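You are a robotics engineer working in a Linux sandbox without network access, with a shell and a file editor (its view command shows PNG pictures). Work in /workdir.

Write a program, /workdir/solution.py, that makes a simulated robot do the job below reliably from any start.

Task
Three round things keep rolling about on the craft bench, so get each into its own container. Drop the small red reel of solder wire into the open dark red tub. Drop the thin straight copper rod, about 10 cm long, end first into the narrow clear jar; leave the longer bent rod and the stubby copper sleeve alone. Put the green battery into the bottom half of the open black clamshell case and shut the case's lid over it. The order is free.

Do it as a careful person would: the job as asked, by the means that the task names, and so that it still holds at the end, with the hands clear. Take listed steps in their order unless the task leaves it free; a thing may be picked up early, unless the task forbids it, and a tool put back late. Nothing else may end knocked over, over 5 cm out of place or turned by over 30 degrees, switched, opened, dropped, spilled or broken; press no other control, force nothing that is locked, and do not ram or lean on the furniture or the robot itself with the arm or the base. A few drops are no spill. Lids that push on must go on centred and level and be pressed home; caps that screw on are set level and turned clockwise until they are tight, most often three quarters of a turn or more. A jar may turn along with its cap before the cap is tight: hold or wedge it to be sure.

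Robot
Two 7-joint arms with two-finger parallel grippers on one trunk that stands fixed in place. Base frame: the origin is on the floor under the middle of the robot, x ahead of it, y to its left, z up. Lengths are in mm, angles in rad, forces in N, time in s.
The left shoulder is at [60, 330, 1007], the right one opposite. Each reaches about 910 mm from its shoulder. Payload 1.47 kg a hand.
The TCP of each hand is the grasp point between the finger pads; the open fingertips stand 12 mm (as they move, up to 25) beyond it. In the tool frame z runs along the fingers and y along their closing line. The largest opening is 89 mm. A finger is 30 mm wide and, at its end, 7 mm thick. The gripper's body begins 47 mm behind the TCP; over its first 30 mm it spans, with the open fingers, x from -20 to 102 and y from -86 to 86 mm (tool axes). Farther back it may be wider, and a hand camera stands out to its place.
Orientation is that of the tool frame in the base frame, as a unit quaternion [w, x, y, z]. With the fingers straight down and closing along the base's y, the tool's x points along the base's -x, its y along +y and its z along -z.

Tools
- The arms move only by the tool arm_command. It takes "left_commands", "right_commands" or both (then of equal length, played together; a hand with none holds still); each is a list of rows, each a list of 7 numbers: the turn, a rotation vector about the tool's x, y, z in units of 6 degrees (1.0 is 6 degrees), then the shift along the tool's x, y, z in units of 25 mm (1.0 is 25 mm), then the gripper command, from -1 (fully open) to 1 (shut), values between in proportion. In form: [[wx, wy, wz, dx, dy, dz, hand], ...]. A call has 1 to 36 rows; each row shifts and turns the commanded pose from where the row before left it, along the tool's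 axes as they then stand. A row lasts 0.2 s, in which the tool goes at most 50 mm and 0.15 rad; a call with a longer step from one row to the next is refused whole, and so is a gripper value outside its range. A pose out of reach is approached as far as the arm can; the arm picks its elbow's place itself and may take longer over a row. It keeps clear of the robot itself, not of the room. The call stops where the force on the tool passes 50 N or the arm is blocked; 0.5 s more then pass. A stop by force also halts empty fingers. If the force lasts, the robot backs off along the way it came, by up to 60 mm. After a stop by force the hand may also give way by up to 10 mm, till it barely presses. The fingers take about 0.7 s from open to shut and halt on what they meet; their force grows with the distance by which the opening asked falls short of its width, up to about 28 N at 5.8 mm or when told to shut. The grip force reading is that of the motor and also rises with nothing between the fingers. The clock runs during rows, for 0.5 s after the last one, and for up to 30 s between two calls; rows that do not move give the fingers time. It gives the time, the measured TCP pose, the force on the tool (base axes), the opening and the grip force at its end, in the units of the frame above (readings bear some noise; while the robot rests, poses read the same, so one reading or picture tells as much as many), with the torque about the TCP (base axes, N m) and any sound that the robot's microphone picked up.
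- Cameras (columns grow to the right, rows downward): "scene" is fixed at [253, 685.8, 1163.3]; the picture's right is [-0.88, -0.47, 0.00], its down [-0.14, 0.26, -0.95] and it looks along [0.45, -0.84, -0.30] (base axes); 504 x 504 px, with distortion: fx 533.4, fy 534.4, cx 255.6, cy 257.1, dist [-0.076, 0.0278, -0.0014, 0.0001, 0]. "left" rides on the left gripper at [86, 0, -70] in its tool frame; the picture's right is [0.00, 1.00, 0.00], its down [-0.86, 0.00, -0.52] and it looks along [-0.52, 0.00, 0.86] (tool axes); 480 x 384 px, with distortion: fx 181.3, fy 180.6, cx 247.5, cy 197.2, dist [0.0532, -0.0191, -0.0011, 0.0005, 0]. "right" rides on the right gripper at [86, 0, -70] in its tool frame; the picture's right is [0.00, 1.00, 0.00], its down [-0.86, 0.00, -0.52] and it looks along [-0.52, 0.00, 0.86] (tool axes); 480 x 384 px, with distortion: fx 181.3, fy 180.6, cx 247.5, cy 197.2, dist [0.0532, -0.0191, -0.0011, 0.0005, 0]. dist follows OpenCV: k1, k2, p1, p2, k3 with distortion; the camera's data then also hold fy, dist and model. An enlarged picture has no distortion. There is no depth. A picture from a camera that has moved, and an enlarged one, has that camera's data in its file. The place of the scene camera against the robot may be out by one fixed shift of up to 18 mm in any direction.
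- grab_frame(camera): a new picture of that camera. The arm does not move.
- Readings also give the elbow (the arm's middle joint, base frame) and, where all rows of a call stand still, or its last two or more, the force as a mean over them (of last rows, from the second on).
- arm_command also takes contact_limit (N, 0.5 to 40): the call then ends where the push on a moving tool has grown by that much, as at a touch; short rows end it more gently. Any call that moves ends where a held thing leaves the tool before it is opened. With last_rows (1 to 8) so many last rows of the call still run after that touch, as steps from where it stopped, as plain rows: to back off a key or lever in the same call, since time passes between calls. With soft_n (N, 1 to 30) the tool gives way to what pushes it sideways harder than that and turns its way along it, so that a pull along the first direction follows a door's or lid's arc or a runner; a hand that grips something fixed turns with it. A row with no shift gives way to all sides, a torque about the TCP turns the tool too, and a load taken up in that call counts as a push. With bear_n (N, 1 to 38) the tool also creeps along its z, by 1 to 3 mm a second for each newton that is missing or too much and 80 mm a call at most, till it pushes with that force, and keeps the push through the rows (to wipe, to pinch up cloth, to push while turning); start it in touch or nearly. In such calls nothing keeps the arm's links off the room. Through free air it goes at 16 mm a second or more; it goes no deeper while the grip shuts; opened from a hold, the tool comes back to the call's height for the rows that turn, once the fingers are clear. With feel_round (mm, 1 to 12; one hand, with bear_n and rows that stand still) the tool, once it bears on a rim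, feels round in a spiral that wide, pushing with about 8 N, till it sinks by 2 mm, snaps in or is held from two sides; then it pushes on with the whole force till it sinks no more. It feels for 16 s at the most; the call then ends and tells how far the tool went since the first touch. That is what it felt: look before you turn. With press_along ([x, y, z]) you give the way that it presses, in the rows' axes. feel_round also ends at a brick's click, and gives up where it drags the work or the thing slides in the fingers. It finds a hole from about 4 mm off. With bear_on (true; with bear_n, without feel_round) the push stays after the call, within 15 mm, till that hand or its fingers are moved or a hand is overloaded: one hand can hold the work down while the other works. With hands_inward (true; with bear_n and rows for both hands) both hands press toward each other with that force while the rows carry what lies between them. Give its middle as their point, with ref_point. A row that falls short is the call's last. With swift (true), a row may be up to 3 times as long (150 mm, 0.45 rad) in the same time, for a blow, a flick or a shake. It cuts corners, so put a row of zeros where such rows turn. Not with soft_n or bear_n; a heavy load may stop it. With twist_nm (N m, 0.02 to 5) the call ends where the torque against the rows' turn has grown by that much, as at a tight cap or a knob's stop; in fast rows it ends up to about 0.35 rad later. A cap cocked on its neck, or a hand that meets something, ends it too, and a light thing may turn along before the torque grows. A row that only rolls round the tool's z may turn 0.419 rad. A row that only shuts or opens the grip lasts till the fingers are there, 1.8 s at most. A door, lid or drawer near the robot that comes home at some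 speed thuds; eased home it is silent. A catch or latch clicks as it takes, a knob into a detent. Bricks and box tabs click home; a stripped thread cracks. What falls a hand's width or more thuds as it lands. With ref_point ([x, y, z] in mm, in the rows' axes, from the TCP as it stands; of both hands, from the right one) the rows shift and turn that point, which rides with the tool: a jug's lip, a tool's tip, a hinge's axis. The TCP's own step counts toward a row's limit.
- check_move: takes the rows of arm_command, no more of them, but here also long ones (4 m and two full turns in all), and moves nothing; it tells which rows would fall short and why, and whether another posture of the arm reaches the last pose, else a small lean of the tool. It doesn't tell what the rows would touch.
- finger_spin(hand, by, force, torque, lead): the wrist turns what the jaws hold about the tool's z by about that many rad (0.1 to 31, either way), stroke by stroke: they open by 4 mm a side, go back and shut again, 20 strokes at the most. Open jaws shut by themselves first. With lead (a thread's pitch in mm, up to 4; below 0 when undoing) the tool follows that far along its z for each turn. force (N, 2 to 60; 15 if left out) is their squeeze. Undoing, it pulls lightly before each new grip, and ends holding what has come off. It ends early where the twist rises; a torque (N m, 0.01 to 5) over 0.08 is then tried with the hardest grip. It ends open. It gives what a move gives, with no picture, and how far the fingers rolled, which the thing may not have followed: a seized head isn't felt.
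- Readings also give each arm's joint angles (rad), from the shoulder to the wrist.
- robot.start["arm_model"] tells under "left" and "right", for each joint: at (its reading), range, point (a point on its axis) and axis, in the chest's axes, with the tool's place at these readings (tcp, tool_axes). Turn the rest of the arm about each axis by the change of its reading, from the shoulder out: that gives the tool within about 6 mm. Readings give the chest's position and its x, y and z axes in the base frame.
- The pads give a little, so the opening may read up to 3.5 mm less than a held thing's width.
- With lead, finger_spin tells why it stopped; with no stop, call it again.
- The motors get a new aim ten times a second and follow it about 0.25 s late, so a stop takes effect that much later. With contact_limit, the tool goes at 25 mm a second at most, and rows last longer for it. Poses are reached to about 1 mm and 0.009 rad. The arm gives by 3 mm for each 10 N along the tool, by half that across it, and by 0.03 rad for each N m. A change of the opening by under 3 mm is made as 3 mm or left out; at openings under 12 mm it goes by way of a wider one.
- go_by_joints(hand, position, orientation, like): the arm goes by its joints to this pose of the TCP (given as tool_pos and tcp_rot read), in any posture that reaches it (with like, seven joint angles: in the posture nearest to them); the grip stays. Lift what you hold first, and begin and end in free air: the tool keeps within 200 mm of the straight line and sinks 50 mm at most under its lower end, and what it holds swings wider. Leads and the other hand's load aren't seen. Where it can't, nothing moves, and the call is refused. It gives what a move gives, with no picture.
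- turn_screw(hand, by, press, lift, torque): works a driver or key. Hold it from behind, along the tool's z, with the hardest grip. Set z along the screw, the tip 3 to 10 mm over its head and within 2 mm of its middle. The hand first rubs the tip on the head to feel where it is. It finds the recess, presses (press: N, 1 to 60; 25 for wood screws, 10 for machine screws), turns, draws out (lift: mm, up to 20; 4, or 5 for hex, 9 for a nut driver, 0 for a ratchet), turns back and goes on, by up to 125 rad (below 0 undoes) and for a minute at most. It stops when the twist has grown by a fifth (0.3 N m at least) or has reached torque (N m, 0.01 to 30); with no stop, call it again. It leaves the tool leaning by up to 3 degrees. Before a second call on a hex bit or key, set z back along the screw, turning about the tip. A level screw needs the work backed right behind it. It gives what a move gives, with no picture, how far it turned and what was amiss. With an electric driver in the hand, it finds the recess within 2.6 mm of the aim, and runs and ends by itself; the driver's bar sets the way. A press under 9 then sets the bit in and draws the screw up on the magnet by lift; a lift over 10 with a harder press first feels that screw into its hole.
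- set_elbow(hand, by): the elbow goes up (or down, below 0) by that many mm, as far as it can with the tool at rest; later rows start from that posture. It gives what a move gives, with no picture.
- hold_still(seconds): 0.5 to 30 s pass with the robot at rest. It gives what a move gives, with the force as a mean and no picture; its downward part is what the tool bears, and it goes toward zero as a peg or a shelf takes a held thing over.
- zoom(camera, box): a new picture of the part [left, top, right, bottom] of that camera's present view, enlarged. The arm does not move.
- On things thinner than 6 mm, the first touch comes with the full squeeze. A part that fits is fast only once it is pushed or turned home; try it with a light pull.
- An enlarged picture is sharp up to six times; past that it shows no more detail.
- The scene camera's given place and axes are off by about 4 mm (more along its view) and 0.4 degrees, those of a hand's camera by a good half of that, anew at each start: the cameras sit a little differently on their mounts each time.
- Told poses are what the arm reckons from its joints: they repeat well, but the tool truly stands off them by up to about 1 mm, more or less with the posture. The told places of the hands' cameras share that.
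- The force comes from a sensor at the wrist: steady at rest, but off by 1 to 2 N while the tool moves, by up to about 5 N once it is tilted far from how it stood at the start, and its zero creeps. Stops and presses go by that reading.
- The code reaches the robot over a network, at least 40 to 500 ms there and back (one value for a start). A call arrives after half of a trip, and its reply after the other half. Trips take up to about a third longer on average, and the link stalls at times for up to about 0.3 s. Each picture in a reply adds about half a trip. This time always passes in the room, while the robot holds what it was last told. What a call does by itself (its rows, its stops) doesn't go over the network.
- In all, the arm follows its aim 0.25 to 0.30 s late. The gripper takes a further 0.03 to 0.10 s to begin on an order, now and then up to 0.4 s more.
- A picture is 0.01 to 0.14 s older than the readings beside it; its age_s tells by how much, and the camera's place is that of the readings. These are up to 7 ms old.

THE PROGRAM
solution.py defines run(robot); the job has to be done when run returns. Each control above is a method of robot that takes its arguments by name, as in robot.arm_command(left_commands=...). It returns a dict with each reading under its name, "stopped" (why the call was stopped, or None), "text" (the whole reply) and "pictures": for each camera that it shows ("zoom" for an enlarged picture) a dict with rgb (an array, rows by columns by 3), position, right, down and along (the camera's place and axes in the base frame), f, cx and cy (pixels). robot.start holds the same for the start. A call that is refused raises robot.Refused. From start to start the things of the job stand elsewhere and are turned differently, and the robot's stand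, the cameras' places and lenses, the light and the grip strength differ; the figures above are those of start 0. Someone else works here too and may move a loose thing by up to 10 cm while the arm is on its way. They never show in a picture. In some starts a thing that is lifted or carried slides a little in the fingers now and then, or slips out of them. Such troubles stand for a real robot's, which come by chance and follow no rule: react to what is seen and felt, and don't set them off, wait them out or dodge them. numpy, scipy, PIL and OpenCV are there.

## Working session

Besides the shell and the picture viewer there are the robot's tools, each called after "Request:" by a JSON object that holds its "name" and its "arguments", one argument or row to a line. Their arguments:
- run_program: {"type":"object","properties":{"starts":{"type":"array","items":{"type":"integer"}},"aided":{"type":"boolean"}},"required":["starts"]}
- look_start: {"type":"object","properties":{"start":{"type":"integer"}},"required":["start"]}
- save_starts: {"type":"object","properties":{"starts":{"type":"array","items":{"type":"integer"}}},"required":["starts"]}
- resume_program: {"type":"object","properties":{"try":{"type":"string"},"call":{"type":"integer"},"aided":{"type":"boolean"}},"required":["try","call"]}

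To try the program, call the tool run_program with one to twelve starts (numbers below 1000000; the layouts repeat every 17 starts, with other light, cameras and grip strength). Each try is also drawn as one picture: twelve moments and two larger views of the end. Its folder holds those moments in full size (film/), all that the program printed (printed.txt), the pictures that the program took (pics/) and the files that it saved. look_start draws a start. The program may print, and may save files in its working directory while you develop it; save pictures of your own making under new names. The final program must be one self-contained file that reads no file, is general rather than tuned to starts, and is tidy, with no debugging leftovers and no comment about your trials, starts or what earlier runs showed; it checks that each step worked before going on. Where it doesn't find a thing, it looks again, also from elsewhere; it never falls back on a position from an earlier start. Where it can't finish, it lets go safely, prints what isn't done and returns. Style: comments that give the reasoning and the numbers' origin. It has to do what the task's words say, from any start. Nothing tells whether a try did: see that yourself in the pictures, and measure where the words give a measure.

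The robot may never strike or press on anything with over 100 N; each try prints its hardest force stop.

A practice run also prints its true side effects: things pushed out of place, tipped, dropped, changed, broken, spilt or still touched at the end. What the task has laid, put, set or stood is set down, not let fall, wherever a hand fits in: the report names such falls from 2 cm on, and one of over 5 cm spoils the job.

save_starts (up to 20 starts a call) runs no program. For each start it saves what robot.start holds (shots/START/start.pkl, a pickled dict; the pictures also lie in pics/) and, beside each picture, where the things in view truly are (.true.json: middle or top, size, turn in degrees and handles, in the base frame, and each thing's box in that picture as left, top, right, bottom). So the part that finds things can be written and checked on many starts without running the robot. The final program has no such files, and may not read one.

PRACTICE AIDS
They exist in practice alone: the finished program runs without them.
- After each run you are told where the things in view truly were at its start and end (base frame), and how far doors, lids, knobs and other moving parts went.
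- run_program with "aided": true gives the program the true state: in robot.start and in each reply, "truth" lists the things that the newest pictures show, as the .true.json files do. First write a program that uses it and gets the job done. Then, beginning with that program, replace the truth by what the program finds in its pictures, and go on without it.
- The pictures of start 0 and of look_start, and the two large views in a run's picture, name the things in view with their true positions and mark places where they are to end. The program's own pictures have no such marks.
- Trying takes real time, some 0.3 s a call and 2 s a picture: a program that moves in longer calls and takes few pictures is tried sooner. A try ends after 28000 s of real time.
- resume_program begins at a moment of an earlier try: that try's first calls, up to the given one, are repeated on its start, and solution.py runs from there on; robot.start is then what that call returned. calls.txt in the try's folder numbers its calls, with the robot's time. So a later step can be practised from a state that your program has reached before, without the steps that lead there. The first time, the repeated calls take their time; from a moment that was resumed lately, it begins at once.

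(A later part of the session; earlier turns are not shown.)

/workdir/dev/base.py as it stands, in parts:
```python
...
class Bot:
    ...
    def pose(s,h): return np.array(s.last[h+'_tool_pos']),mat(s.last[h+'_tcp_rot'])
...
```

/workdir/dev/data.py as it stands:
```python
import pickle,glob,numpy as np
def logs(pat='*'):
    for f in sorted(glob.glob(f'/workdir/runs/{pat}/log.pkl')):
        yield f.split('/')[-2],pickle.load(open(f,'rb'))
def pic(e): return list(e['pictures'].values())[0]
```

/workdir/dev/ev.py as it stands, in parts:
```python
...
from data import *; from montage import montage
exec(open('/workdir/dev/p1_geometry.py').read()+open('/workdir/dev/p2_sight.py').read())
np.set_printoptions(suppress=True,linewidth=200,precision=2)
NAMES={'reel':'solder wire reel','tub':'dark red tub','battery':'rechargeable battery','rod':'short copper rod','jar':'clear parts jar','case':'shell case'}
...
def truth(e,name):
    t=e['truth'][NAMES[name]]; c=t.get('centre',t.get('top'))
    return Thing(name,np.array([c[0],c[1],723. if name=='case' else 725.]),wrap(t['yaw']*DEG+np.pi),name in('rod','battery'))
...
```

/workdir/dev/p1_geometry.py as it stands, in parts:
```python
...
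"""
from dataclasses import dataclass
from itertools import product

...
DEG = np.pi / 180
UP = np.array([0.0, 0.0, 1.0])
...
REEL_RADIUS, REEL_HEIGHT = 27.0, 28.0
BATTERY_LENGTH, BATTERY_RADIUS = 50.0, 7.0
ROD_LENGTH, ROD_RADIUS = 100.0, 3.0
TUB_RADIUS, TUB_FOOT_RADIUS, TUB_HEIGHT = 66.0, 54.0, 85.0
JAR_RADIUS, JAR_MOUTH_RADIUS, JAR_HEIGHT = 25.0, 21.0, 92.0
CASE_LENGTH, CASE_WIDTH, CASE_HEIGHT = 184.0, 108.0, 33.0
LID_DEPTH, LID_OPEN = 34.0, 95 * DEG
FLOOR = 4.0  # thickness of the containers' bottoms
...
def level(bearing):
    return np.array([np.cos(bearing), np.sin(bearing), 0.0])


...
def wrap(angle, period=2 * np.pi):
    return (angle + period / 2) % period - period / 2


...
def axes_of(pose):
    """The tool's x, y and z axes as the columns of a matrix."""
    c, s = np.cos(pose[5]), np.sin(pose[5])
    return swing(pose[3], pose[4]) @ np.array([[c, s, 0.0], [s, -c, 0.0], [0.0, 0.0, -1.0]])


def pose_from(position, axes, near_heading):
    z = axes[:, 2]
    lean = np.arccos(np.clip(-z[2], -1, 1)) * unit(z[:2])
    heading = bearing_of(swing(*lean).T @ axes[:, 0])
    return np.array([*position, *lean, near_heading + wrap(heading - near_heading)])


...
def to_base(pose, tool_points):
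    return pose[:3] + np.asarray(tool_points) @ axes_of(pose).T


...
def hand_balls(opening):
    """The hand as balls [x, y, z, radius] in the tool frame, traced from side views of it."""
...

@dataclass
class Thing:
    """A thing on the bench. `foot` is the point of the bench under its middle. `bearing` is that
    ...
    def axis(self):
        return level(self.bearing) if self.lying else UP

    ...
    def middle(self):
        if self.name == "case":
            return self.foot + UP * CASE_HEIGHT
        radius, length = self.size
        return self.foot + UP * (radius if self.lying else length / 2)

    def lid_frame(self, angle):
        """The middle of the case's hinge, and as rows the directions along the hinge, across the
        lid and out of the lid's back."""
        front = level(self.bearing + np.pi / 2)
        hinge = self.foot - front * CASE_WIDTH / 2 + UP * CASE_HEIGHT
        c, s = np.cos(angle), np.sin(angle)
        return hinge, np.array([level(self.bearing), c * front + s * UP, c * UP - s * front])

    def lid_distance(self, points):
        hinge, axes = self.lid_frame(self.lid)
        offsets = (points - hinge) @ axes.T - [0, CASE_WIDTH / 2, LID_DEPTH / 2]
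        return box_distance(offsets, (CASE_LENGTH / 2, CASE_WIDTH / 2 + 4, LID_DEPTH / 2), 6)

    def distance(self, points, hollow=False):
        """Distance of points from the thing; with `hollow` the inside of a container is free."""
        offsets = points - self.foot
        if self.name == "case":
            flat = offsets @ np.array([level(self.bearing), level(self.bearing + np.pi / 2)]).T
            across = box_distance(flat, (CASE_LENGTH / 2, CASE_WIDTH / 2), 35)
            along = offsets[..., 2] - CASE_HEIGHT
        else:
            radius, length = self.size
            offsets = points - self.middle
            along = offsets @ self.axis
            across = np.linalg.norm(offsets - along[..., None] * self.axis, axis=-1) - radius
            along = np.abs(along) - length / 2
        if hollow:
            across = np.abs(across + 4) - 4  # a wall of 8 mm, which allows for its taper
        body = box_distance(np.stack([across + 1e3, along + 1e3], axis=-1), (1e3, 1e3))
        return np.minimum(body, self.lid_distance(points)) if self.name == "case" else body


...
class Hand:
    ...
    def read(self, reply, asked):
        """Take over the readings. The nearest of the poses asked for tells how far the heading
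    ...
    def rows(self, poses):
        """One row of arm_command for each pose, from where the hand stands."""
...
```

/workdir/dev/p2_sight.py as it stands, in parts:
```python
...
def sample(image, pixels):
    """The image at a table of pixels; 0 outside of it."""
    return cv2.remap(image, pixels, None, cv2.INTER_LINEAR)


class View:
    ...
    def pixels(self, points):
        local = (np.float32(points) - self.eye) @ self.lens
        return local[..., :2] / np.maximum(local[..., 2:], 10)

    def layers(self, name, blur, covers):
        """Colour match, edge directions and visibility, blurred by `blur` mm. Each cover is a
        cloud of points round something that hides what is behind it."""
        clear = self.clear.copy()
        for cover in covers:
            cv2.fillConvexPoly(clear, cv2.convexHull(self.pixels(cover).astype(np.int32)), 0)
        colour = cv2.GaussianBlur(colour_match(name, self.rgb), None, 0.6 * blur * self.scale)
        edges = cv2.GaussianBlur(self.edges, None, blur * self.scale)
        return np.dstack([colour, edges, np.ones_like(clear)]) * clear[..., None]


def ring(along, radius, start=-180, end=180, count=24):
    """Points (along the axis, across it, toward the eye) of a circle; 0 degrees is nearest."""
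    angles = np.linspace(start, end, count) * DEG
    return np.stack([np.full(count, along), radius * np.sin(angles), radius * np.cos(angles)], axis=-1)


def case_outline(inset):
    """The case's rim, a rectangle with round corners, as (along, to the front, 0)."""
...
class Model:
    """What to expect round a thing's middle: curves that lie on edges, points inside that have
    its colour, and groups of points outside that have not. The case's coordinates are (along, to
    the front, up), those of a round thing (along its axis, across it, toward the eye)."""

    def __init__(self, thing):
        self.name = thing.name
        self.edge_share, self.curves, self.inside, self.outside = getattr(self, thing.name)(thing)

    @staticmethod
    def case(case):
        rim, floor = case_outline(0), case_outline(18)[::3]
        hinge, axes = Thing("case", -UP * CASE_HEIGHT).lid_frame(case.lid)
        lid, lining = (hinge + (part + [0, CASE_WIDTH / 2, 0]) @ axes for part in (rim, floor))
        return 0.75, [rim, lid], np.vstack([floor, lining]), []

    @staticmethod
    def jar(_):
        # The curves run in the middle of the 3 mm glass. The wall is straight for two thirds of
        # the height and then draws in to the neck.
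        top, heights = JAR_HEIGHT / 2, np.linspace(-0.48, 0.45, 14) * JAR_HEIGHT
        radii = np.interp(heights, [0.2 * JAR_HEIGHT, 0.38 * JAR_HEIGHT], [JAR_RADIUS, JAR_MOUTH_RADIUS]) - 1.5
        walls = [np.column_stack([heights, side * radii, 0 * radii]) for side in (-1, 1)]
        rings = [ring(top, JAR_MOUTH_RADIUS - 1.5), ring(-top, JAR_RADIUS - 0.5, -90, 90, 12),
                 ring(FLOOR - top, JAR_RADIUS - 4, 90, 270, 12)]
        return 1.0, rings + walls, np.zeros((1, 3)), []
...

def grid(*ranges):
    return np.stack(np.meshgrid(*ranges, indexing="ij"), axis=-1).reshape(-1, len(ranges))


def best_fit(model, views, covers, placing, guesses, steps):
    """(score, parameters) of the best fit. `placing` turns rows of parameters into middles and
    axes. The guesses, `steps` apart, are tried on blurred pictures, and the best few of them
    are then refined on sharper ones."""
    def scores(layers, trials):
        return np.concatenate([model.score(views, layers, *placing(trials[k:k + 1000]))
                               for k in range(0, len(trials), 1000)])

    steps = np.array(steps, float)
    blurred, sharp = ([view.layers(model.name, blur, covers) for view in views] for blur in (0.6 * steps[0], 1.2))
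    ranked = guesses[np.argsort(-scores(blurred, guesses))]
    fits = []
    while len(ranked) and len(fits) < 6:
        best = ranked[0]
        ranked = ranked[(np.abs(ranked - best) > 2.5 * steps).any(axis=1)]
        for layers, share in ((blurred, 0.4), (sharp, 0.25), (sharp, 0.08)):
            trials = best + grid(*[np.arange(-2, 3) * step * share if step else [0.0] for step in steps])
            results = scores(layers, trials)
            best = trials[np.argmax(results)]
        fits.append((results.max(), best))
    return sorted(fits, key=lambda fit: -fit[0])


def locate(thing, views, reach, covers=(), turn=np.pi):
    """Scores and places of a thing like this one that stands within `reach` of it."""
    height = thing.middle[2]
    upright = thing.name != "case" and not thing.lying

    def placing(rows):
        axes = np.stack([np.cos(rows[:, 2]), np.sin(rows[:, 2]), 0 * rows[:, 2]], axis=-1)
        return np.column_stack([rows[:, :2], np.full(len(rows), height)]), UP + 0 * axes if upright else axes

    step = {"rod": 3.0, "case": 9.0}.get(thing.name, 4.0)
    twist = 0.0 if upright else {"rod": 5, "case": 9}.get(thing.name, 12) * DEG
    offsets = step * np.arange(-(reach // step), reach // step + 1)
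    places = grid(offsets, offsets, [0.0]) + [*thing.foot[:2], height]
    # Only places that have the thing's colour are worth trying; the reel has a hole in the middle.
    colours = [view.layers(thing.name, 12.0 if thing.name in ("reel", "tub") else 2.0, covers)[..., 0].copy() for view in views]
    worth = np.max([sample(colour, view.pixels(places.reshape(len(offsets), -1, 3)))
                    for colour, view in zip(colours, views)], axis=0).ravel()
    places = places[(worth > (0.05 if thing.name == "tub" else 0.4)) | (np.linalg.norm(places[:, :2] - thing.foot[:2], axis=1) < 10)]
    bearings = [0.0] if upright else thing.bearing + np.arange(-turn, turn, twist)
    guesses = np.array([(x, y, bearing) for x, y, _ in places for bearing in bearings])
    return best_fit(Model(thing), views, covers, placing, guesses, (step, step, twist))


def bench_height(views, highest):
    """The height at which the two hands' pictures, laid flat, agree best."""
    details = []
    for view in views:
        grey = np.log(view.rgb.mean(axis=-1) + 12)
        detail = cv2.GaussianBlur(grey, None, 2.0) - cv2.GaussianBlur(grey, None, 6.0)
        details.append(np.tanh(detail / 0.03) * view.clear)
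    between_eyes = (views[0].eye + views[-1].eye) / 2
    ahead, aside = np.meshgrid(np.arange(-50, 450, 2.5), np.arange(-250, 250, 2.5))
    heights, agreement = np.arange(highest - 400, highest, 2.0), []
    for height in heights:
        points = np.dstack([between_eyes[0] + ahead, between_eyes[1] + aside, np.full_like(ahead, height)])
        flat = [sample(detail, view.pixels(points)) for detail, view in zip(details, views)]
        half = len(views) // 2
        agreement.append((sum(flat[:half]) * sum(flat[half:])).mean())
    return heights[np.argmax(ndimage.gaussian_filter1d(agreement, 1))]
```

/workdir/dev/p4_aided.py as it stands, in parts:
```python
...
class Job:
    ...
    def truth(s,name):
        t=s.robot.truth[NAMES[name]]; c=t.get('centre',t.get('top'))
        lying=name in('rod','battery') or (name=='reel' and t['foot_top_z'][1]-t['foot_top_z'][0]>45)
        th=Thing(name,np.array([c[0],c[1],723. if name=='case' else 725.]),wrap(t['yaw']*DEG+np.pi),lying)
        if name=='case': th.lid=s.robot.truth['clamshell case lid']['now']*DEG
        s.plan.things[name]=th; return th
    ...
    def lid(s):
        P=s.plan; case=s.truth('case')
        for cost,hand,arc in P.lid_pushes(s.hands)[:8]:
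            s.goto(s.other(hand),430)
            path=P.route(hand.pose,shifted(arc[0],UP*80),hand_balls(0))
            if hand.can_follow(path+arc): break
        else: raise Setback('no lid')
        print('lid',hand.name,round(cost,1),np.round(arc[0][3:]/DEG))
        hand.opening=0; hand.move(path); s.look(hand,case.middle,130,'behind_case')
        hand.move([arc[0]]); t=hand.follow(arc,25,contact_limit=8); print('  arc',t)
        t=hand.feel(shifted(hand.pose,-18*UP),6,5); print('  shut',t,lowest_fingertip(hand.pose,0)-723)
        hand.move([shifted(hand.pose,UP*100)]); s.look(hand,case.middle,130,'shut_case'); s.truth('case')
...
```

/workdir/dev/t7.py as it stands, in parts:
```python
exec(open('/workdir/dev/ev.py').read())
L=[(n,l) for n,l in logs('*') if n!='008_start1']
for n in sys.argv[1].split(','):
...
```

```bash
cd /workdir; python3 - <<'E'
s=open('dev/p2_sight.py').read()
# reel model: both flanges, works standing or lying
a=s.index('    @staticmethod\n    def reel'); b=s.index('    @staticmethod\n    def rod')
s=s[:a]+'''    @staticmethod
    def reel(_):
        # One flange faces the eye; of the other only the nearest edge shows beside the wire.
        top = REEL_HEIGHT / 2
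        flanges = np.vstack([ring(top, REEL_RADIUS - 4), ring(top, REEL_RADIUS - 12, count=12),
                             ring(1 - top, REEL_RADIUS - 1, -50, 50, 10)])
        return 0.3, [ring(top, REEL_RADIUS)], flanges, [ring(top + 2, REEL_RADIUS + 6, 90, 270)]

'''+s[b:]
a=s.index('def locate'); b=s.index('def bench_height')
s=s[:a]+'''def locate(thing, views, reach, turn, covers=()):
    """(score, thing) for the likeliest places of this thing within `reach` mm and `turn` rad of
    where it is given, best first."""
    upright = thing.name != "case" and not thing.lying
    height = thing.middle[2]

    def placing(rows):
        axes = np.tile(UP, (len(rows), 1)) if upright else level(rows[:, 2])
        return np.column_stack([rows[:, :2], np.full(len(rows), height)]), axes

    # The steps are about as fine as the thing's narrowest feature.
    step, twist = {"rod": (3.0, 5 * DEG), "case": (9.0, 9 * DEG)}.get(thing.name, (4.0, 12 * DEG))
    places = thing.middle + grid(steps_within(reach, step), steps_within(reach, step), [0.0])
    if reach > 4 * step:
        # Of many places, only those in view and with the thing's colour at hand are worth trying.
        side, spread = int(np.sqrt(len(places))), 20.0 if upright or thing.name == "reel" else 2.0
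        colour = np.max([sample(view.layers(thing.name, spread, covers), view.pixels(places).reshape(side, side, 2))
                         for view in views], axis=0)[..., 0].ravel()
        places = places[colour >= colour.max() * (0.9 if thing.name == "jar" else 0.35)]
    bearings = thing.bearing + steps_within(0 if upright else turn, twist)
    guesses = np.array([(x, y, bearing) for x, y, _ in places for bearing in bearings])
    fits = best_fit(Model(thing), views, covers, placing, guesses, (step, step, 0 if upright else twist))
    return [(score, replace(thing, foot=np.array([x, y, thing.foot[2]]), bearing=bearing))
            for score, (x, y, bearing) in fits]


'''+s[b:]
s=s.replace('''def grid(*ranges):''','''def steps_within(limit, step):
    return step * np.arange(-(limit // step), limit // step + 1)


def grid(*ranges):''')
s=s.replace("0.6 * blur * self.scale)\n","0.6 * blur * self.scale,\n                                  borderType=cv2.BORDER_CONSTANT)\n")
s=s.replace("    return sorted(fits, key=lambda fit: -fit[0])","    return sorted(fits, key=lambda fit: -fit[0])")
open('dev/p2_sight.py','w').write(s)
g=open('dev/p1_geometry.py').read()
g=g.replace("from dataclasses import dataclass\n","from dataclasses import dataclass, replace\n")
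g=g.replace("    return np.array([np.cos(bearing), np.sin(bearing), 0.0])","    return np.stack([np.cos(bearing), np.sin(bearing), np.zeros_like(bearing)], axis=-1)")
g=g.replace('''    def lid_distance(self, points):''','''    def hulls(self):
        """Clouds of points whose hulls are what the tub or the case hides from a camera."""
        if self.name == "tub":
            circle = level(np.linspace(0, 2 * np.pi, 36))
            return [self.foot + np.vstack([TUB_FOOT_RADIUS * circle, TUB_RADIUS * circle + UP * TUB_HEIGHT])]
        rim = case_outline(0) + [0, CASE_WIDTH / 2, 0]
        (hinge, shut), (_, lid) = self.lid_frame(0.0), self.lid_frame(self.lid)
        return [hinge + np.vstack([rim, rim - UP * CASE_HEIGHT]) @ shut,
                hinge + np.vstack([rim, rim + UP * LID_DEPTH]) @ lid]

    def lid_distance(self, points):''')
open('dev/p1_geometry.py','w').write(g)
E
cat > dev/t9.py <<'E'
exec(open('/workdir/dev/ev.py').read())
L=[(n,l) for n,l in logs('*')]
def cov(e,n,lid=95):
    c=truth(e,'case'); c.lid=e['truth']['clamshell case lid']['now']*DEG
    return truth(e,'tub').hulls()+c.hulls()
for tag,n in (('hover_reel','reel'),('hover_battery','battery'),('hover_rod','rod'),('over_tub','tub'),('over_case','case'),('behind_case','case'),('after_tub','reel'),('after_case','battery')):
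    out=[]
    for name,log in L:
        for e in log:
            if e['tag'] and e['tag'][0]==tag:
                T=truth(e,n)
                if tag.startswith('after'): T.foot[2]+=4
                v=view(e,T.middle); P=replace(T,foot=T.foot+[5,-4,0],bearing=T.bearing+(0.1 if n in('rod','battery','case') else 0))
                r=[locate(replace(P,bearing=P.bearing+k),[v],12 if n!='case' else 20,0.3,cov(e,n) if tag.startswith('hover') else ())[0] for k in ((0,np.pi) if n=='battery' else (0,))]
                s,F=max(r,key=lambda x:x[0])
                out.append(f"{s:.2f}({(F.foot-T.foot)[0]:.0f},{(F.foot-T.foot)[1]:.0f},{wrap(F.bearing-T.bearing,np.pi)/DEG:.0f})")
    print(tag,' '.join(out))
E
time python3 dev/t9.py
```

```text
hover_reel 0.77(-1,-0,0) 0.78(-1,0,0) 0.79(-1,1,0) 0.77(-1,-0,0) 0.83(-1,0,0) 0.83(-4,0,0) 0.79(-1,1,0) 0.78(-1,-0,0) 0.78(-3,-0,0) 0.80(2,3,0) 0.79(1,1,0) 0.84(-1,0,0) 0.76(-1,4,0)
hover_battery 0.83(-5,-2,-1) 0.86(-2,2,-1) 0.83(-5,-2,-1) 0.85(5,2,-1) 0.86(-4,-2,0) 0.86(-0,2,0) 0.84(-2,1,-1) 0.83(-1,2,-1) 0.75(-2,1,-15) 0.83(-5,-2,-1) 0.84(-5,-2,-2) 0.85(-2,0,-0)
hover_rod 0.89(-2,-3,-0) 0.87(-2,1,-1) 0.88(-2,-3,-0) 0.89(-0,-1,-2) 0.90(-3,-1,-1) 0.88(-2,1,-1) 0.87(-0,-0,-1) 0.91(-2,-1,-1) 0.90(0,5,0) 0.88(0,2,-1) 0.81(-3,-3,0) 0.28(-8,1,-2) 0.89(-0,0,1) 0.89(1,0,1)
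over_tub 0.39(-2,-0,0) 0.38(1,2,0) 0.37(5,4,0) 0.44(-1,1,0) 0.38(-7,0,0) 0.50(-3,1,0) 0.36(7,-2,0) 0.41(-1,-2,0) 0.43(-0,4,0) 0.38(0,3,0) 0.47(-1,-2,0) 0.45(3,6,0)
over_case 0.36(1,-4,1) 0.47(1,1,-0) 0.37(-0,-4,1) 0.42(-0,-0,-0) 0.45(-5,-2,-0) 0.47(1,1,0) 0.36(2,1,-1) 0.38(3,2,-0) 0.38(1,-0,-0) 0.34(3,-3,-0) 0.36(-0,-3,-0) 0.38(1,2,-0)
behind_case 0.47(0,-3,-0) 0.52(-2,-0,-0) 0.47(-1,-3,-0) 0.53(6,-26,2) 0.48(1,-1,-0) 0.58(19,-22,3) 0.47(26,-20,-0) 0.48(28,-19,1) 0.51(-2,-1,-0) 0.48(1,-2,-0) 0.48(-0,-5,-0) 0.53(25,-24,1)
after_tub 0.72(-1,0,0) 0.72(-1,2,0) 0.72(0,0,0) 0.71(-0,-1,0) 0.63(-2,-2,0) 0.75(0,2,0) 0.73(-0,0,0) 0.71(-2,-1,0) 0.76(2,5,0) 0.74(0,2,0) 0.75(-2,0,0) 0.75(-2,3,0)
after_case 0.85(-1,-4,-0) 0.87(-1,2,-0) 0.84(0,-4,1) 0.84(2,6,-1) 0.87(-4,0,-1) 0.89(1,2,-0) 0.84(6,6,1) 0.84(6,7,1) 0.86(4,6,-0) 0.84(0,-4,1) 0.85(-1,-5,1) 0.87(6,6,1)
real	0m8.066s
user	0m7.462s
sys	0m0.551s
```

```bash
cd /workdir; cat > dev/p2_sight.py <<'E'


# ---------------------------------------------------------------------------------------------
# Seeing. A thing is found by moving a model of it about until its outline lies on edges and its
# body on its colour, in all the given pictures at once.
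# ---------------------------------------------------------------------------------------------

def ramp(value, low, high):
    return np.clip((value - low) / (high - low), 0, 1)


def colour_match(name, rgb):
    """From 0 to 1, how well each pixel has the thing's colour. Ratios keep this independent of
    the light; the constants in them keep the grain of dark pixels from counting as colour."""
    r, g, b = np.moveaxis(rgb, -1, 0)
    redness = (r - g) / (r + g + 40)  # mat 0.04, bench 0.08, copper 0.19, reel 0.45
    not_orange = ramp(b / (g + 10), 0.3, 0.45)  # orange 0.2, copper and reel 0.6
    if name == "reel":
        return ramp(redness, 0.25, 0.38) * ramp(r, 60, 90) * not_orange
    if name == "rod":
        return ramp(redness, 0.07, 0.16) * ramp(redness, 0.4, 0.3) * ramp(r, 45, 75) * not_orange
    if name == "battery":
        return ramp((g - np.maximum(r, b)) / (r + g + 40), 0.01, 0.07)
    if name == "tub":
        return ramp(redness, 0.08, 0.2) * ramp(r, 130, 90)
    if name == "case":
        return ramp(redness, 0.12, 0.07) * ramp(r, 90, 65)
    return np.ones_like(r)  # glass has the colour of whatever is behind it


def edge_directions(rgb, scale):
    """For each pixel (cos, sin) of twice the direction of its edge, near 0 where there is none.
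    Taken in the logarithm and divided by the contrast round about, black on dark brown and glass
    on grey stand out like any other edge."""
    blur = max(0.9, 0.4 * scale)
    across, down = np.gradient(cv2.GaussianBlur(np.log(rgb + 12), None, blur), axis=(1, 0))
    xx, yy, xy = ((a * b).sum(axis=-1) for a, b in ((across, across), (down, down), (across, down)))
    contrast = (xx + yy + cv2.GaussianBlur(xx + yy, None, 2.5 * blur)) / 2
    grain = (0.013 / blur) ** 2
    return np.dstack([yy - xx, -2 * xy]) / (contrast + grain)[..., None]


def sample(image, pixels):
    """The image at a table of pixels; 0 outside of it."""
    return cv2.remap(image, pixels, None, cv2.INTER_LINEAR)


class View:
    """An enlarged, and therefore undistorted, picture of what lies round `target`."""

    def __init__(self, picture, target, hands):
        self.rgb = picture["rgb"].astype(np.float32)
        self.eye = np.float32(picture["position"])
        right, down, along = np.float32([picture["right"], picture["down"], picture["along"]])
        focal = float(picture["f"])
        self.lens = np.float32([focal * right + picture["cx"] * along,
                                focal * down + picture["cy"] * along, along]).T
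        self.scale = focal / max(float((target - self.eye) @ along), 60.0)  # pixels per mm
        self.edges = edge_directions(self.rgb, self.scale)
        self.clear = np.ones(self.rgb.shape[:2], np.float32)  # 0 where a hand is in the way
        for hand in hands:
            balls = hand_balls(hand.width)
            for middle, radius in zip(to_base(hand.pose, balls[:, :3]), balls[:, 3]):
                depth = (middle - self.eye) @ along
                if depth > 1.5 * radius:
                    cv2.circle(self.clear, self.pixels(middle).astype(int),
                               int(focal * radius / depth), 0, -1)

    def pixels(self, points):
        local = (np.float32(points) - self.eye) @ self.lens
        return local[..., :2] / np.maximum(local[..., 2:], 10)

    def layers(self, name, blur, covers):
        """Colour match, edge directions and visibility, blurred by `blur` mm. A cover is a cloud
        of points round something that hides what is behind it."""
        clear = self.clear.copy()
        for cover in covers:
            cv2.fillConvexPoly(clear, cv2.convexHull(self.pixels(cover).astype(np.int32)), 0)
        colour = cv2.GaussianBlur(colour_match(name, self.rgb), None, 0.6 * blur * self.scale,
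                                  borderType=cv2.BORDER_CONSTANT)
        edges = cv2.GaussianBlur(self.edges, None, blur * self.scale)
        return np.dstack([colour, edges, np.ones_like(clear)]) * clear[..., None]


def bench_height(left_views, right_views, highest):
    """The height at which the two hands' pictures, laid flat, agree best."""
    def detail(view):
        grey = np.log(view.rgb.mean(axis=-1) + 12)
        band = cv2.GaussianBlur(grey, None, 2.0) - cv2.GaussianBlur(grey, None, 6.0)
        return np.tanh(band / 0.03) * view.clear

    sides = [[(view, detail(view)) for view in views] for views in (left_views, right_views)]
    patch = grid(np.arange(-50, 450, 2.5), np.arange(-250, 250, 2.5), [0.0]).reshape(200, 200, 3)
    patch[..., :2] += (left_views[0].eye + right_views[0].eye)[:2] / 2
    heights, agreement = np.arange(highest - 400, highest, 2.0), []
    for height in heights:
        left, right = (sum(sample(image, view.pixels(patch + UP * height)) for view, image in side)
                       for side in sides)
        agreement.append((left * right).mean())
    return float(heights[np.argmax(ndimage.gaussian_filter1d(agreement, 1))])


def ring(along, radius, start=-180, end=180, count=24):
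    """Points (along the axis, across it, toward the eye) of a circle; 0 degrees is nearest."""
    angles = np.linspace(start, end, count) * DEG
    return np.column_stack([np.full(count, along), radius * np.sin(angles), radius * np.cos(angles)])


class Model:
    """What to expect round a thing's middle: curves that lie on edges, points inside that have
    its colour, and groups of points outside that have not. The case's coordinates are (along, to
    the front, up), those of a round thing (along its axis, across it, toward the eye)."""

    def __init__(self, thing):
        self.name = thing.name
        self.edge_share, self.curves, self.inside, self.outside = getattr(self, thing.name)(thing)

    @staticmethod
    def case(case):
        rim, floor = case_outline(2), case_outline(20)[::3]
        hinge, axes = Thing("case", -UP * CASE_HEIGHT).lid_frame(case.lid)
        lid, lining = (hinge + (part + [0, CASE_WIDTH / 2, 0]) @ axes for part in (rim, floor))
        return 0.75, [rim, lid], np.vstack([floor, lining]), []

    @staticmethod
    def jar(_):
        # The curves run in the middle of the 3 mm glass. The wall is straight for two thirds of
        # the height and then draws in to the neck.
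        top, heights = JAR_HEIGHT / 2, np.linspace(-0.48, 0.45, 14) * JAR_HEIGHT
        radii = np.interp(heights / JAR_HEIGHT, [0.2, 0.38], [JAR_RADIUS, JAR_MOUTH_RADIUS]) - 1.5
        walls = [np.column_stack([heights, side * radii, 0 * radii]) for side in (-1, 1)]
        rings = [ring(top, JAR_MOUTH_RADIUS - 1.5), ring(-top, JAR_RADIUS - 0.5, -90, 90, 12),
                 ring(FLOOR - top, JAR_RADIUS - 4, 90, 270, 12)]
        return 1.0, rings + walls, np.zeros((1, 3)), []

    @staticmethod
    def tub(_):
        top = TUB_HEIGHT / 2
        curves = [ring(top, TUB_RADIUS, count=36), ring(-top, TUB_FOOT_RADIUS, -60, 60, 12)]
        return 0.5, curves, ring(top, TUB_RADIUS - 9), [ring(top, TUB_RADIUS + 9, 90, 270)]

    @staticmethod
    def reel(_):
        # One flange faces the eye; of the other only the nearest edge shows beside the wire.
        top = REEL_HEIGHT / 2
        flanges = np.vstack([ring(top, REEL_RADIUS - 4), ring(top, REEL_RADIUS - 12, count=12),
                             ring(1 - top, REEL_RADIUS - 1, -50, 50, 10)])
        return 0.3, [ring(top, REEL_RADIUS)], flanges, [ring(top + 2, REEL_RADIUS + 6, 90, 270)]

    @staticmethod
    def bar(radius, half):
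        sides, beside = ([np.linspace((-half, y, 0), (half, y, 0), 12) for y in (-width, width)]
                         for width in (radius, radius + 5))
        beyond = [np.linspace((end * (half + 4), 0, 0), (end * (half + 10), 0, 0), 4) for end in (-1, 1)]
        return 0.3, sides, np.linspace((1 - half, 0, 0), (half - 1, 0, 0), 24), beside + beyond

    def rod(self, _):
        # Its length is what tells it from the longer bent rod and from the stubby sleeve.
        return self.bar(ROD_RADIUS, ROD_LENGTH / 2)

    def battery(self, _):
        # Only the green part: that shifts the middle by 5 mm, well within a finger's width.
        return self.bar(BATTERY_RADIUS, BATTERY_LENGTH / 2 - 5)

    def score(self, views, layers, middles, axes):
        """From 0 (nothing there) to about 1, for each of the given places and directions."""
        parts = [*self.curves, self.inside, *self.outside]
        probes, stops = np.float32(np.vstack(parts)), np.cumsum([len(part) for part in parts])
        middles, axes, count = np.float32(middles), np.float32(axes), len(self.curves)
        evidence, seen = 0.0, 0.0
        for view, layer in zip(views, layers):
            across = np.cross(np.float32(UP) if self.name == "case" else view.eye - middles, axes)
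            across /= np.linalg.norm(across, axis=-1, keepdims=True) + 1e-6
            frames = np.stack([axes, across, np.cross(axes, across)], axis=1)
            pixels = view.pixels(middles[:, None] + probes @ frames)
            found, cosine, sine, clear = np.moveaxis(sample(layer, pixels), -1, 0)
            for curve in map(slice, [0, *stops], stops[:count]):
                run, rise = np.moveaxis(np.gradient(pixels[:, curve], axis=1), -1, 0)
                found[:, curve] = ((cosine[:, curve] * (run ** 2 - rise ** 2) + sine[:, curve] * 2 * run * rise)
                                   / (run ** 2 + rise ** 2 + 1e-6))
            evidence, seen = evidence + found, seen + clear
        evidence /= np.maximum(seen, 1)
        # A point that no picture shows may have the colour or not.
        evidence[:, stops[count - 1]:] += 0.35 * np.maximum(1 - seen[:, stops[count - 1]:], 0)
        means = [part.mean(axis=1) for part in np.split(evidence, stops[:-1], axis=1)]
        edges, (inside, *outside) = means[:count], means[count:]
        outline = (np.mean(edges, axis=0) + np.min(edges, axis=0)) / 2  # no curve may be missing
        colour = inside - np.max([0 * inside, *outside], axis=0)
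        return self.edge_share * outline + (1 - self.edge_share) * colour


def steps_within(limit, step):
    return step * np.arange(-(limit // step), limit // step + 1)


def grid(*ranges):
    return np.stack(np.meshgrid(*ranges, indexing="ij"), axis=-1).reshape(-1, len(ranges))


def best_fits(model, views, covers, placing, guesses, steps):
    """(score, parameters) of the best few fits, best first. `placing` turns rows of parameters
    into middles and axes. The guesses, `steps` apart, are tried on blurred pictures, and the best
    of them are then refined on sharper ones."""
    def scores(layers, trials):
        return np.concatenate([model.score(views, layers, *placing(trials[k:k + 1000]))
                               for k in range(0, len(trials), 1000)])

    blurred, sharp = ([view.layers(model.name, blur, covers) for view in views]
                      for blur in (0.6 * steps[0], 1.2))
    ranked = guesses[np.argsort(-scores(blurred, guesses))]
    fits = []
    while len(ranked) and len(fits) < 6:
        best = ranked[0]
        ranked = ranked[(np.abs(ranked - best) > 2.5 * np.array(steps)).any(axis=1)]
        for layers, share in ((blurred, 0.4), (sharp, 0.25), (sharp, 0.08)):
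            trials = best + grid(*[np.unique(np.arange(-2, 3) * step * share) for step in steps])
            results = scores(layers, trials)
            best = trials[np.argmax(results)]
        fits.append((float(results.max()), best))
    return sorted(fits, key=lambda fit: -fit[0])


def locate(thing, views, reach, turn=np.pi, covers=()):
    """(score, thing) for the likeliest places of a thing on the bench, within `reach` mm and
    `turn` rad of how it is given, best first."""
    upright = thing.name != "case" and not thing.lying

    def placing(rows):
        axes = np.tile(UP, (len(rows), 1)) if upright else level(rows[:, 2])
        return np.column_stack([rows[:, :2], np.full(len(rows), thing.middle[2])]), axes

    # The steps are about as fine as the thing's narrowest feature.
    step, twist = {"rod": (3.0, 5 * DEG), "case": (9.0, 9 * DEG)}.get(thing.name, (4.0, 12 * DEG))
    offsets = steps_within(reach, step)
    places = thing.middle + grid(offsets, offsets, [0.0])
    if reach > 200:
        # Of so many places, only those well in view and near the thing's colour are worth trying.
        spread = 2.0 if thing.name in ("rod", "battery") else 25.0
        colour = np.max([sample(view.layers(thing.name, spread, covers),
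                                view.pixels(places).reshape(len(offsets), -1, 2))[..., 0]
                         for view in views], axis=0).ravel()
        places = places[colour >= colour.max() * (0.9 if thing.name == "jar" else 0.3)]
    if thing.name in ("rod", "battery"):
        turn = min(turn, np.pi / 2)  # both ends look alike
    bearings = thing.bearing + steps_within(0 if upright else turn, twist)
    guesses = np.column_stack([places[:, :2].repeat(len(bearings), axis=0), np.tile(bearings, len(places))])
    fits = best_fits(Model(thing), views, covers, placing, guesses, (step, step, 0 if upright else twist))
    return [(score, replace(thing, foot=np.array([x, y, thing.foot[2]]), bearing=bearing))
            for score, (x, y, bearing) in fits]


def locate_held_rod(load, pose, views):
    """(score, load) of the rod in a hand at this pose. It stays in the plane between the pads,
    but may have slid and turned in that plane."""
    def in_tool(rows):
        x, z, angle = rows.T
        return np.column_stack([x, 0 * x, z]), np.column_stack([np.cos(angle), 0 * x, np.sin(angle)])

    def placing(rows):
        middles, axes = in_tool(rows)
        return to_base(pose, middles), axes @ axes_of(pose).T

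    steps = (3.0, 3.0, 5 * DEG)
    guesses = grid(*map(steps_within, (48, 48, 60 * DEG), steps))
    guesses += [load.middle[0], load.middle[2], np.arctan2(load.axis[2], load.axis[0])]
    score, best = best_fits(Model(Thing("rod", UP)), views, (), placing, guesses, steps)[0]
    (middle,), (axis,) = in_tool(best[None])
    return score, replace(load, middle=middle, axis=axis)


def rod_in_jar_score(jar, views):
    """How well a rod that stands on the jar's floor, leaning any way, fits the pictures."""
    def placing(rows):
        axes = np.column_stack([rows[:, 2:], np.sqrt(1 - (rows[:, 2:] ** 2).sum(axis=1))])
        return jar.foot + np.column_stack([rows[:, :2], FLOOR + axes[:, 2] * ROD_LENGTH / 2]), axes

    steps = (3.0, 3.0, 0.08, 0.08)
    guesses = grid(*map(steps_within, (18, 18, 0.41, 0.41), steps))
    return best_fits(Model(Thing("rod", UP)), views, (), placing, guesses, steps)[0][0]
E
python3 - <<'E'
g=open('/workdir/dev/p1_geometry.py').read()
g=g.replace("CASE_LENGTH, CASE_WIDTH, CASE_HEIGHT = 184.0, 108.0, 33.0","CASE_LENGTH, CASE_WIDTH, CASE_HEIGHT, CASE_CORNER = 184.0, 108.0, 33.0, 42.0")
g=g.replace('''@dataclass
class Thing:''','''def case_outline(inset):
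    """Evenly spaced points (along, to the front, 0) that far inside of the case's outline, which
    is a rectangle with round corners."""
    outward = level(np.linspace(0, 2 * np.pi, 2000))
    straight = np.array([CASE_LENGTH / 2, CASE_WIDTH / 2, 0]) - CASE_CORNER
    points = np.sign(outward) * straight + (CASE_CORNER - inset) * outward
    run = np.append(0, np.linalg.norm(np.diff(points, axis=0), axis=1).cumsum())
    return np.column_stack([np.interp(np.linspace(0, run[-1], 36), run, column) for column in points.T])


@dataclass
class Thing:''')
g=g.replace("(CASE_LENGTH / 2, CASE_WIDTH / 2), 35)","(CASE_LENGTH / 2, CASE_WIDTH / 2), CASE_CORNER)")
open('/workdir/dev/p1_geometry.py','w').write(g)
E
sed -i 's/for k in ((0,np.pi) if n==.battery. else (0,))/for k in (0,)/' dev/t9.py; python3 dev/t9.py | grep -v -e tub -e over_case -e behind
cat > dev/t10.py <<'E'
exec(open('/workdir/dev/ev.py').read())
L=[(n,l) for n,l in logs('*') if n!='008_start1']
for name,log in L:
    v0=[view(e,[700,0,725]) for e in log[1:5]]; v1=[view(e,[700,0,725]) for e in log[-4:]]; jar=truth(log[-1],'jar'); case=truth(log[-1],'case')
    r=[]
    for n in NAMES:
        T=truth(log[4],n); f=locate(Thing(n,np.array([700,0,725.]),0,T.lying),v0,500,covers=() if n in('tub','jar','case') else truth(log[4],'tub').hulls()+truth(log[4],'case').hulls())
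        r.append(f"{n} {f[0][0]:.2f}/{np.linalg.norm((f[0][1].foot-T.foot)[:2]):.0f}/{max([s for s,t in f if np.linalg.norm(t.foot-T.foot)>45],default=0):.2f}")
    print(name[4:],*r,'| injar %.2f %.2f'%(rod_in_jar_score(jar,v0),rod_in_jar_score(jar,v1)))
    if name.endswith(('1','7')):
      for v in (v0,v1): print('    lid',np.array([locate(replace(case,lid=a*DEG),v,0,0)[0][0] for a in (0,10,20,35,50,65,80,88,95,102)]))
E
time python3 dev/t10.py
```

```text
hover_reel 0.77(-1,-0,0) 0.78(-1,0,0) 0.79(-1,1,0) 0.77(-1,-0,0) 0.83(-1,0,0) 0.83(-4,0,0) 0.79(-1,1,0) 0.78(-1,-0,0) 0.78(-3,-0,0) 0.80(2,3,0) 0.79(1,1,0) 0.84(-1,0,0) 0.76(-1,4,0)
hover_battery 0.86(-1,-2,-1) 0.89(2,2,-0) 0.85(0,-2,-1) 0.86(0,2,-1) 0.89(0,-2,-1) 0.90(4,2,-0) 0.87(2,1,-1) 0.86(3,2,-1) 0.79(3,0,-1) 0.86(-1,-2,-1) 0.87(-1,-2,-1) 0.88(3,0,-0)
hover_rod 0.89(-2,-3,-0) 0.87(-2,1,-1) 0.88(-2,-3,-0) 0.89(-0,-1,-2) 0.90(-3,-1,-1) 0.88(-2,1,-1) 0.87(-0,-0,-1) 0.91(-2,-1,-1) 0.90(0,5,0) 0.88(0,2,-1) 0.81(-3,-3,0) 0.37(-2,-0,-0) 0.89(-0,0,1) 0.89(1,0,1)
after_case 0.88(2,-1,1) 0.91(3,-0,-1) 0.88(3,-1,1) 0.88(-0,2,1) 0.90(-0,-2,-1) 0.92(5,0,-0) 0.86(3,3,2) 0.87(4,3,1) 0.90(2,2,-1) 0.87(3,-0,0) 0.88(1,-2,1) 0.90(3,2,1)
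start16 reel 0.93/1/0.00 tub 0.82/2/0.00 battery 0.87/8/0.00 rod 0.90/1/0.66 jar 0.35/1/0.20 case 0.70/2/0.40 | injar 0.17 0.80
start1 reel 0.80/1/0.26 tub 0.81/1/0.00 battery 0.88/5/0.00 rod 0.88/1/0.52 jar 0.50/2/0.19 case 0.74/2/0.44 | injar 0.16 0.81
    lid [0.8  0.67 0.6  0.6  0.5  0.55 0.6  0.56 0.79 0.63]
    lid [0.55 0.46 0.51 0.47 0.41 0.38 0.41 0.36 0.36 0.33]
start12 reel 0.78/2/0.00 tub 0.79/3/0.00 battery 0.90/6/0.00 rod 0.73/1/0.57 jar 0.43/1/0.19 case 0.83/3/0.50 | injar 0.17 0.70
start13 reel 0.91/2/0.26 tub 0.84/2/0.00 battery 0.89/6/0.00 rod 0.95/1/0.60 jar 0.50/3/0.25 case 0.78/2/0.45 | injar 0.16 0.86
start14 reel 0.94/1/0.00 tub 0.87/1/0.00 battery 0.89/8/0.00 rod 0.94/2/0.64 jar 0.44/2/0.30 case 0.77/4/0.45 | injar 0.17 0.90
start2 reel 0.84/3/0.00 tub 0.82/2/0.00 battery 0.88/9/0.00 rod 0.93/3/0.00 jar 0.51/5/0.23 case 0.83/2/0.47 | injar 0.16 0.91
start3 reel 0.76/3/0.24 tub 0.78/3/0.00 battery 0.86/7/0.00 rod 0.74/1/0.52 jar 0.46/2/0.22 case 0.88/2/0.45 | injar 0.16 0.78
start4 reel 0.78/3/0.25 tub 0.76/5/0.00 battery 0.84/8/0.00 rod 0.66/4/0.56 jar 0.37/1/0.22 case 0.75/0/0.48 | injar 0.17 0.74
start5 reel 0.83/1/0.31 tub 0.81/2/0.00 battery 0.86/6/0.00 rod 0.83/1/0.64 jar 0.41/1/0.21 case 0.73/5/0.46 | injar 0.16 0.74
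start7 reel 0.89/5/0.26 tub 0.75/9/0.00 battery 0.84/5/0.00 rod 0.83/5/0.62 jar 0.43/7/0.20 case 0.80/6/0.00 | injar 0.19 0.34
    lid [0.87 0.7  0.62 0.62 0.5  0.56 0.63 0.67 0.84 0.65]
    lid [0.64 0.55 0.57 0.52 0.44 0.42 0.37 0.32 0.32 0.32]
start9 reel 0.73/6/0.00 tub 0.73/5/0.00 battery 0.81/6/0.00 rod 0.66/531/0.66 jar 0.41/1/0.20 case 0.68/3/0.45 | injar 0.14 0.78
real	2m5.245s
user	2m14.268s
sys	0m0.600s
```

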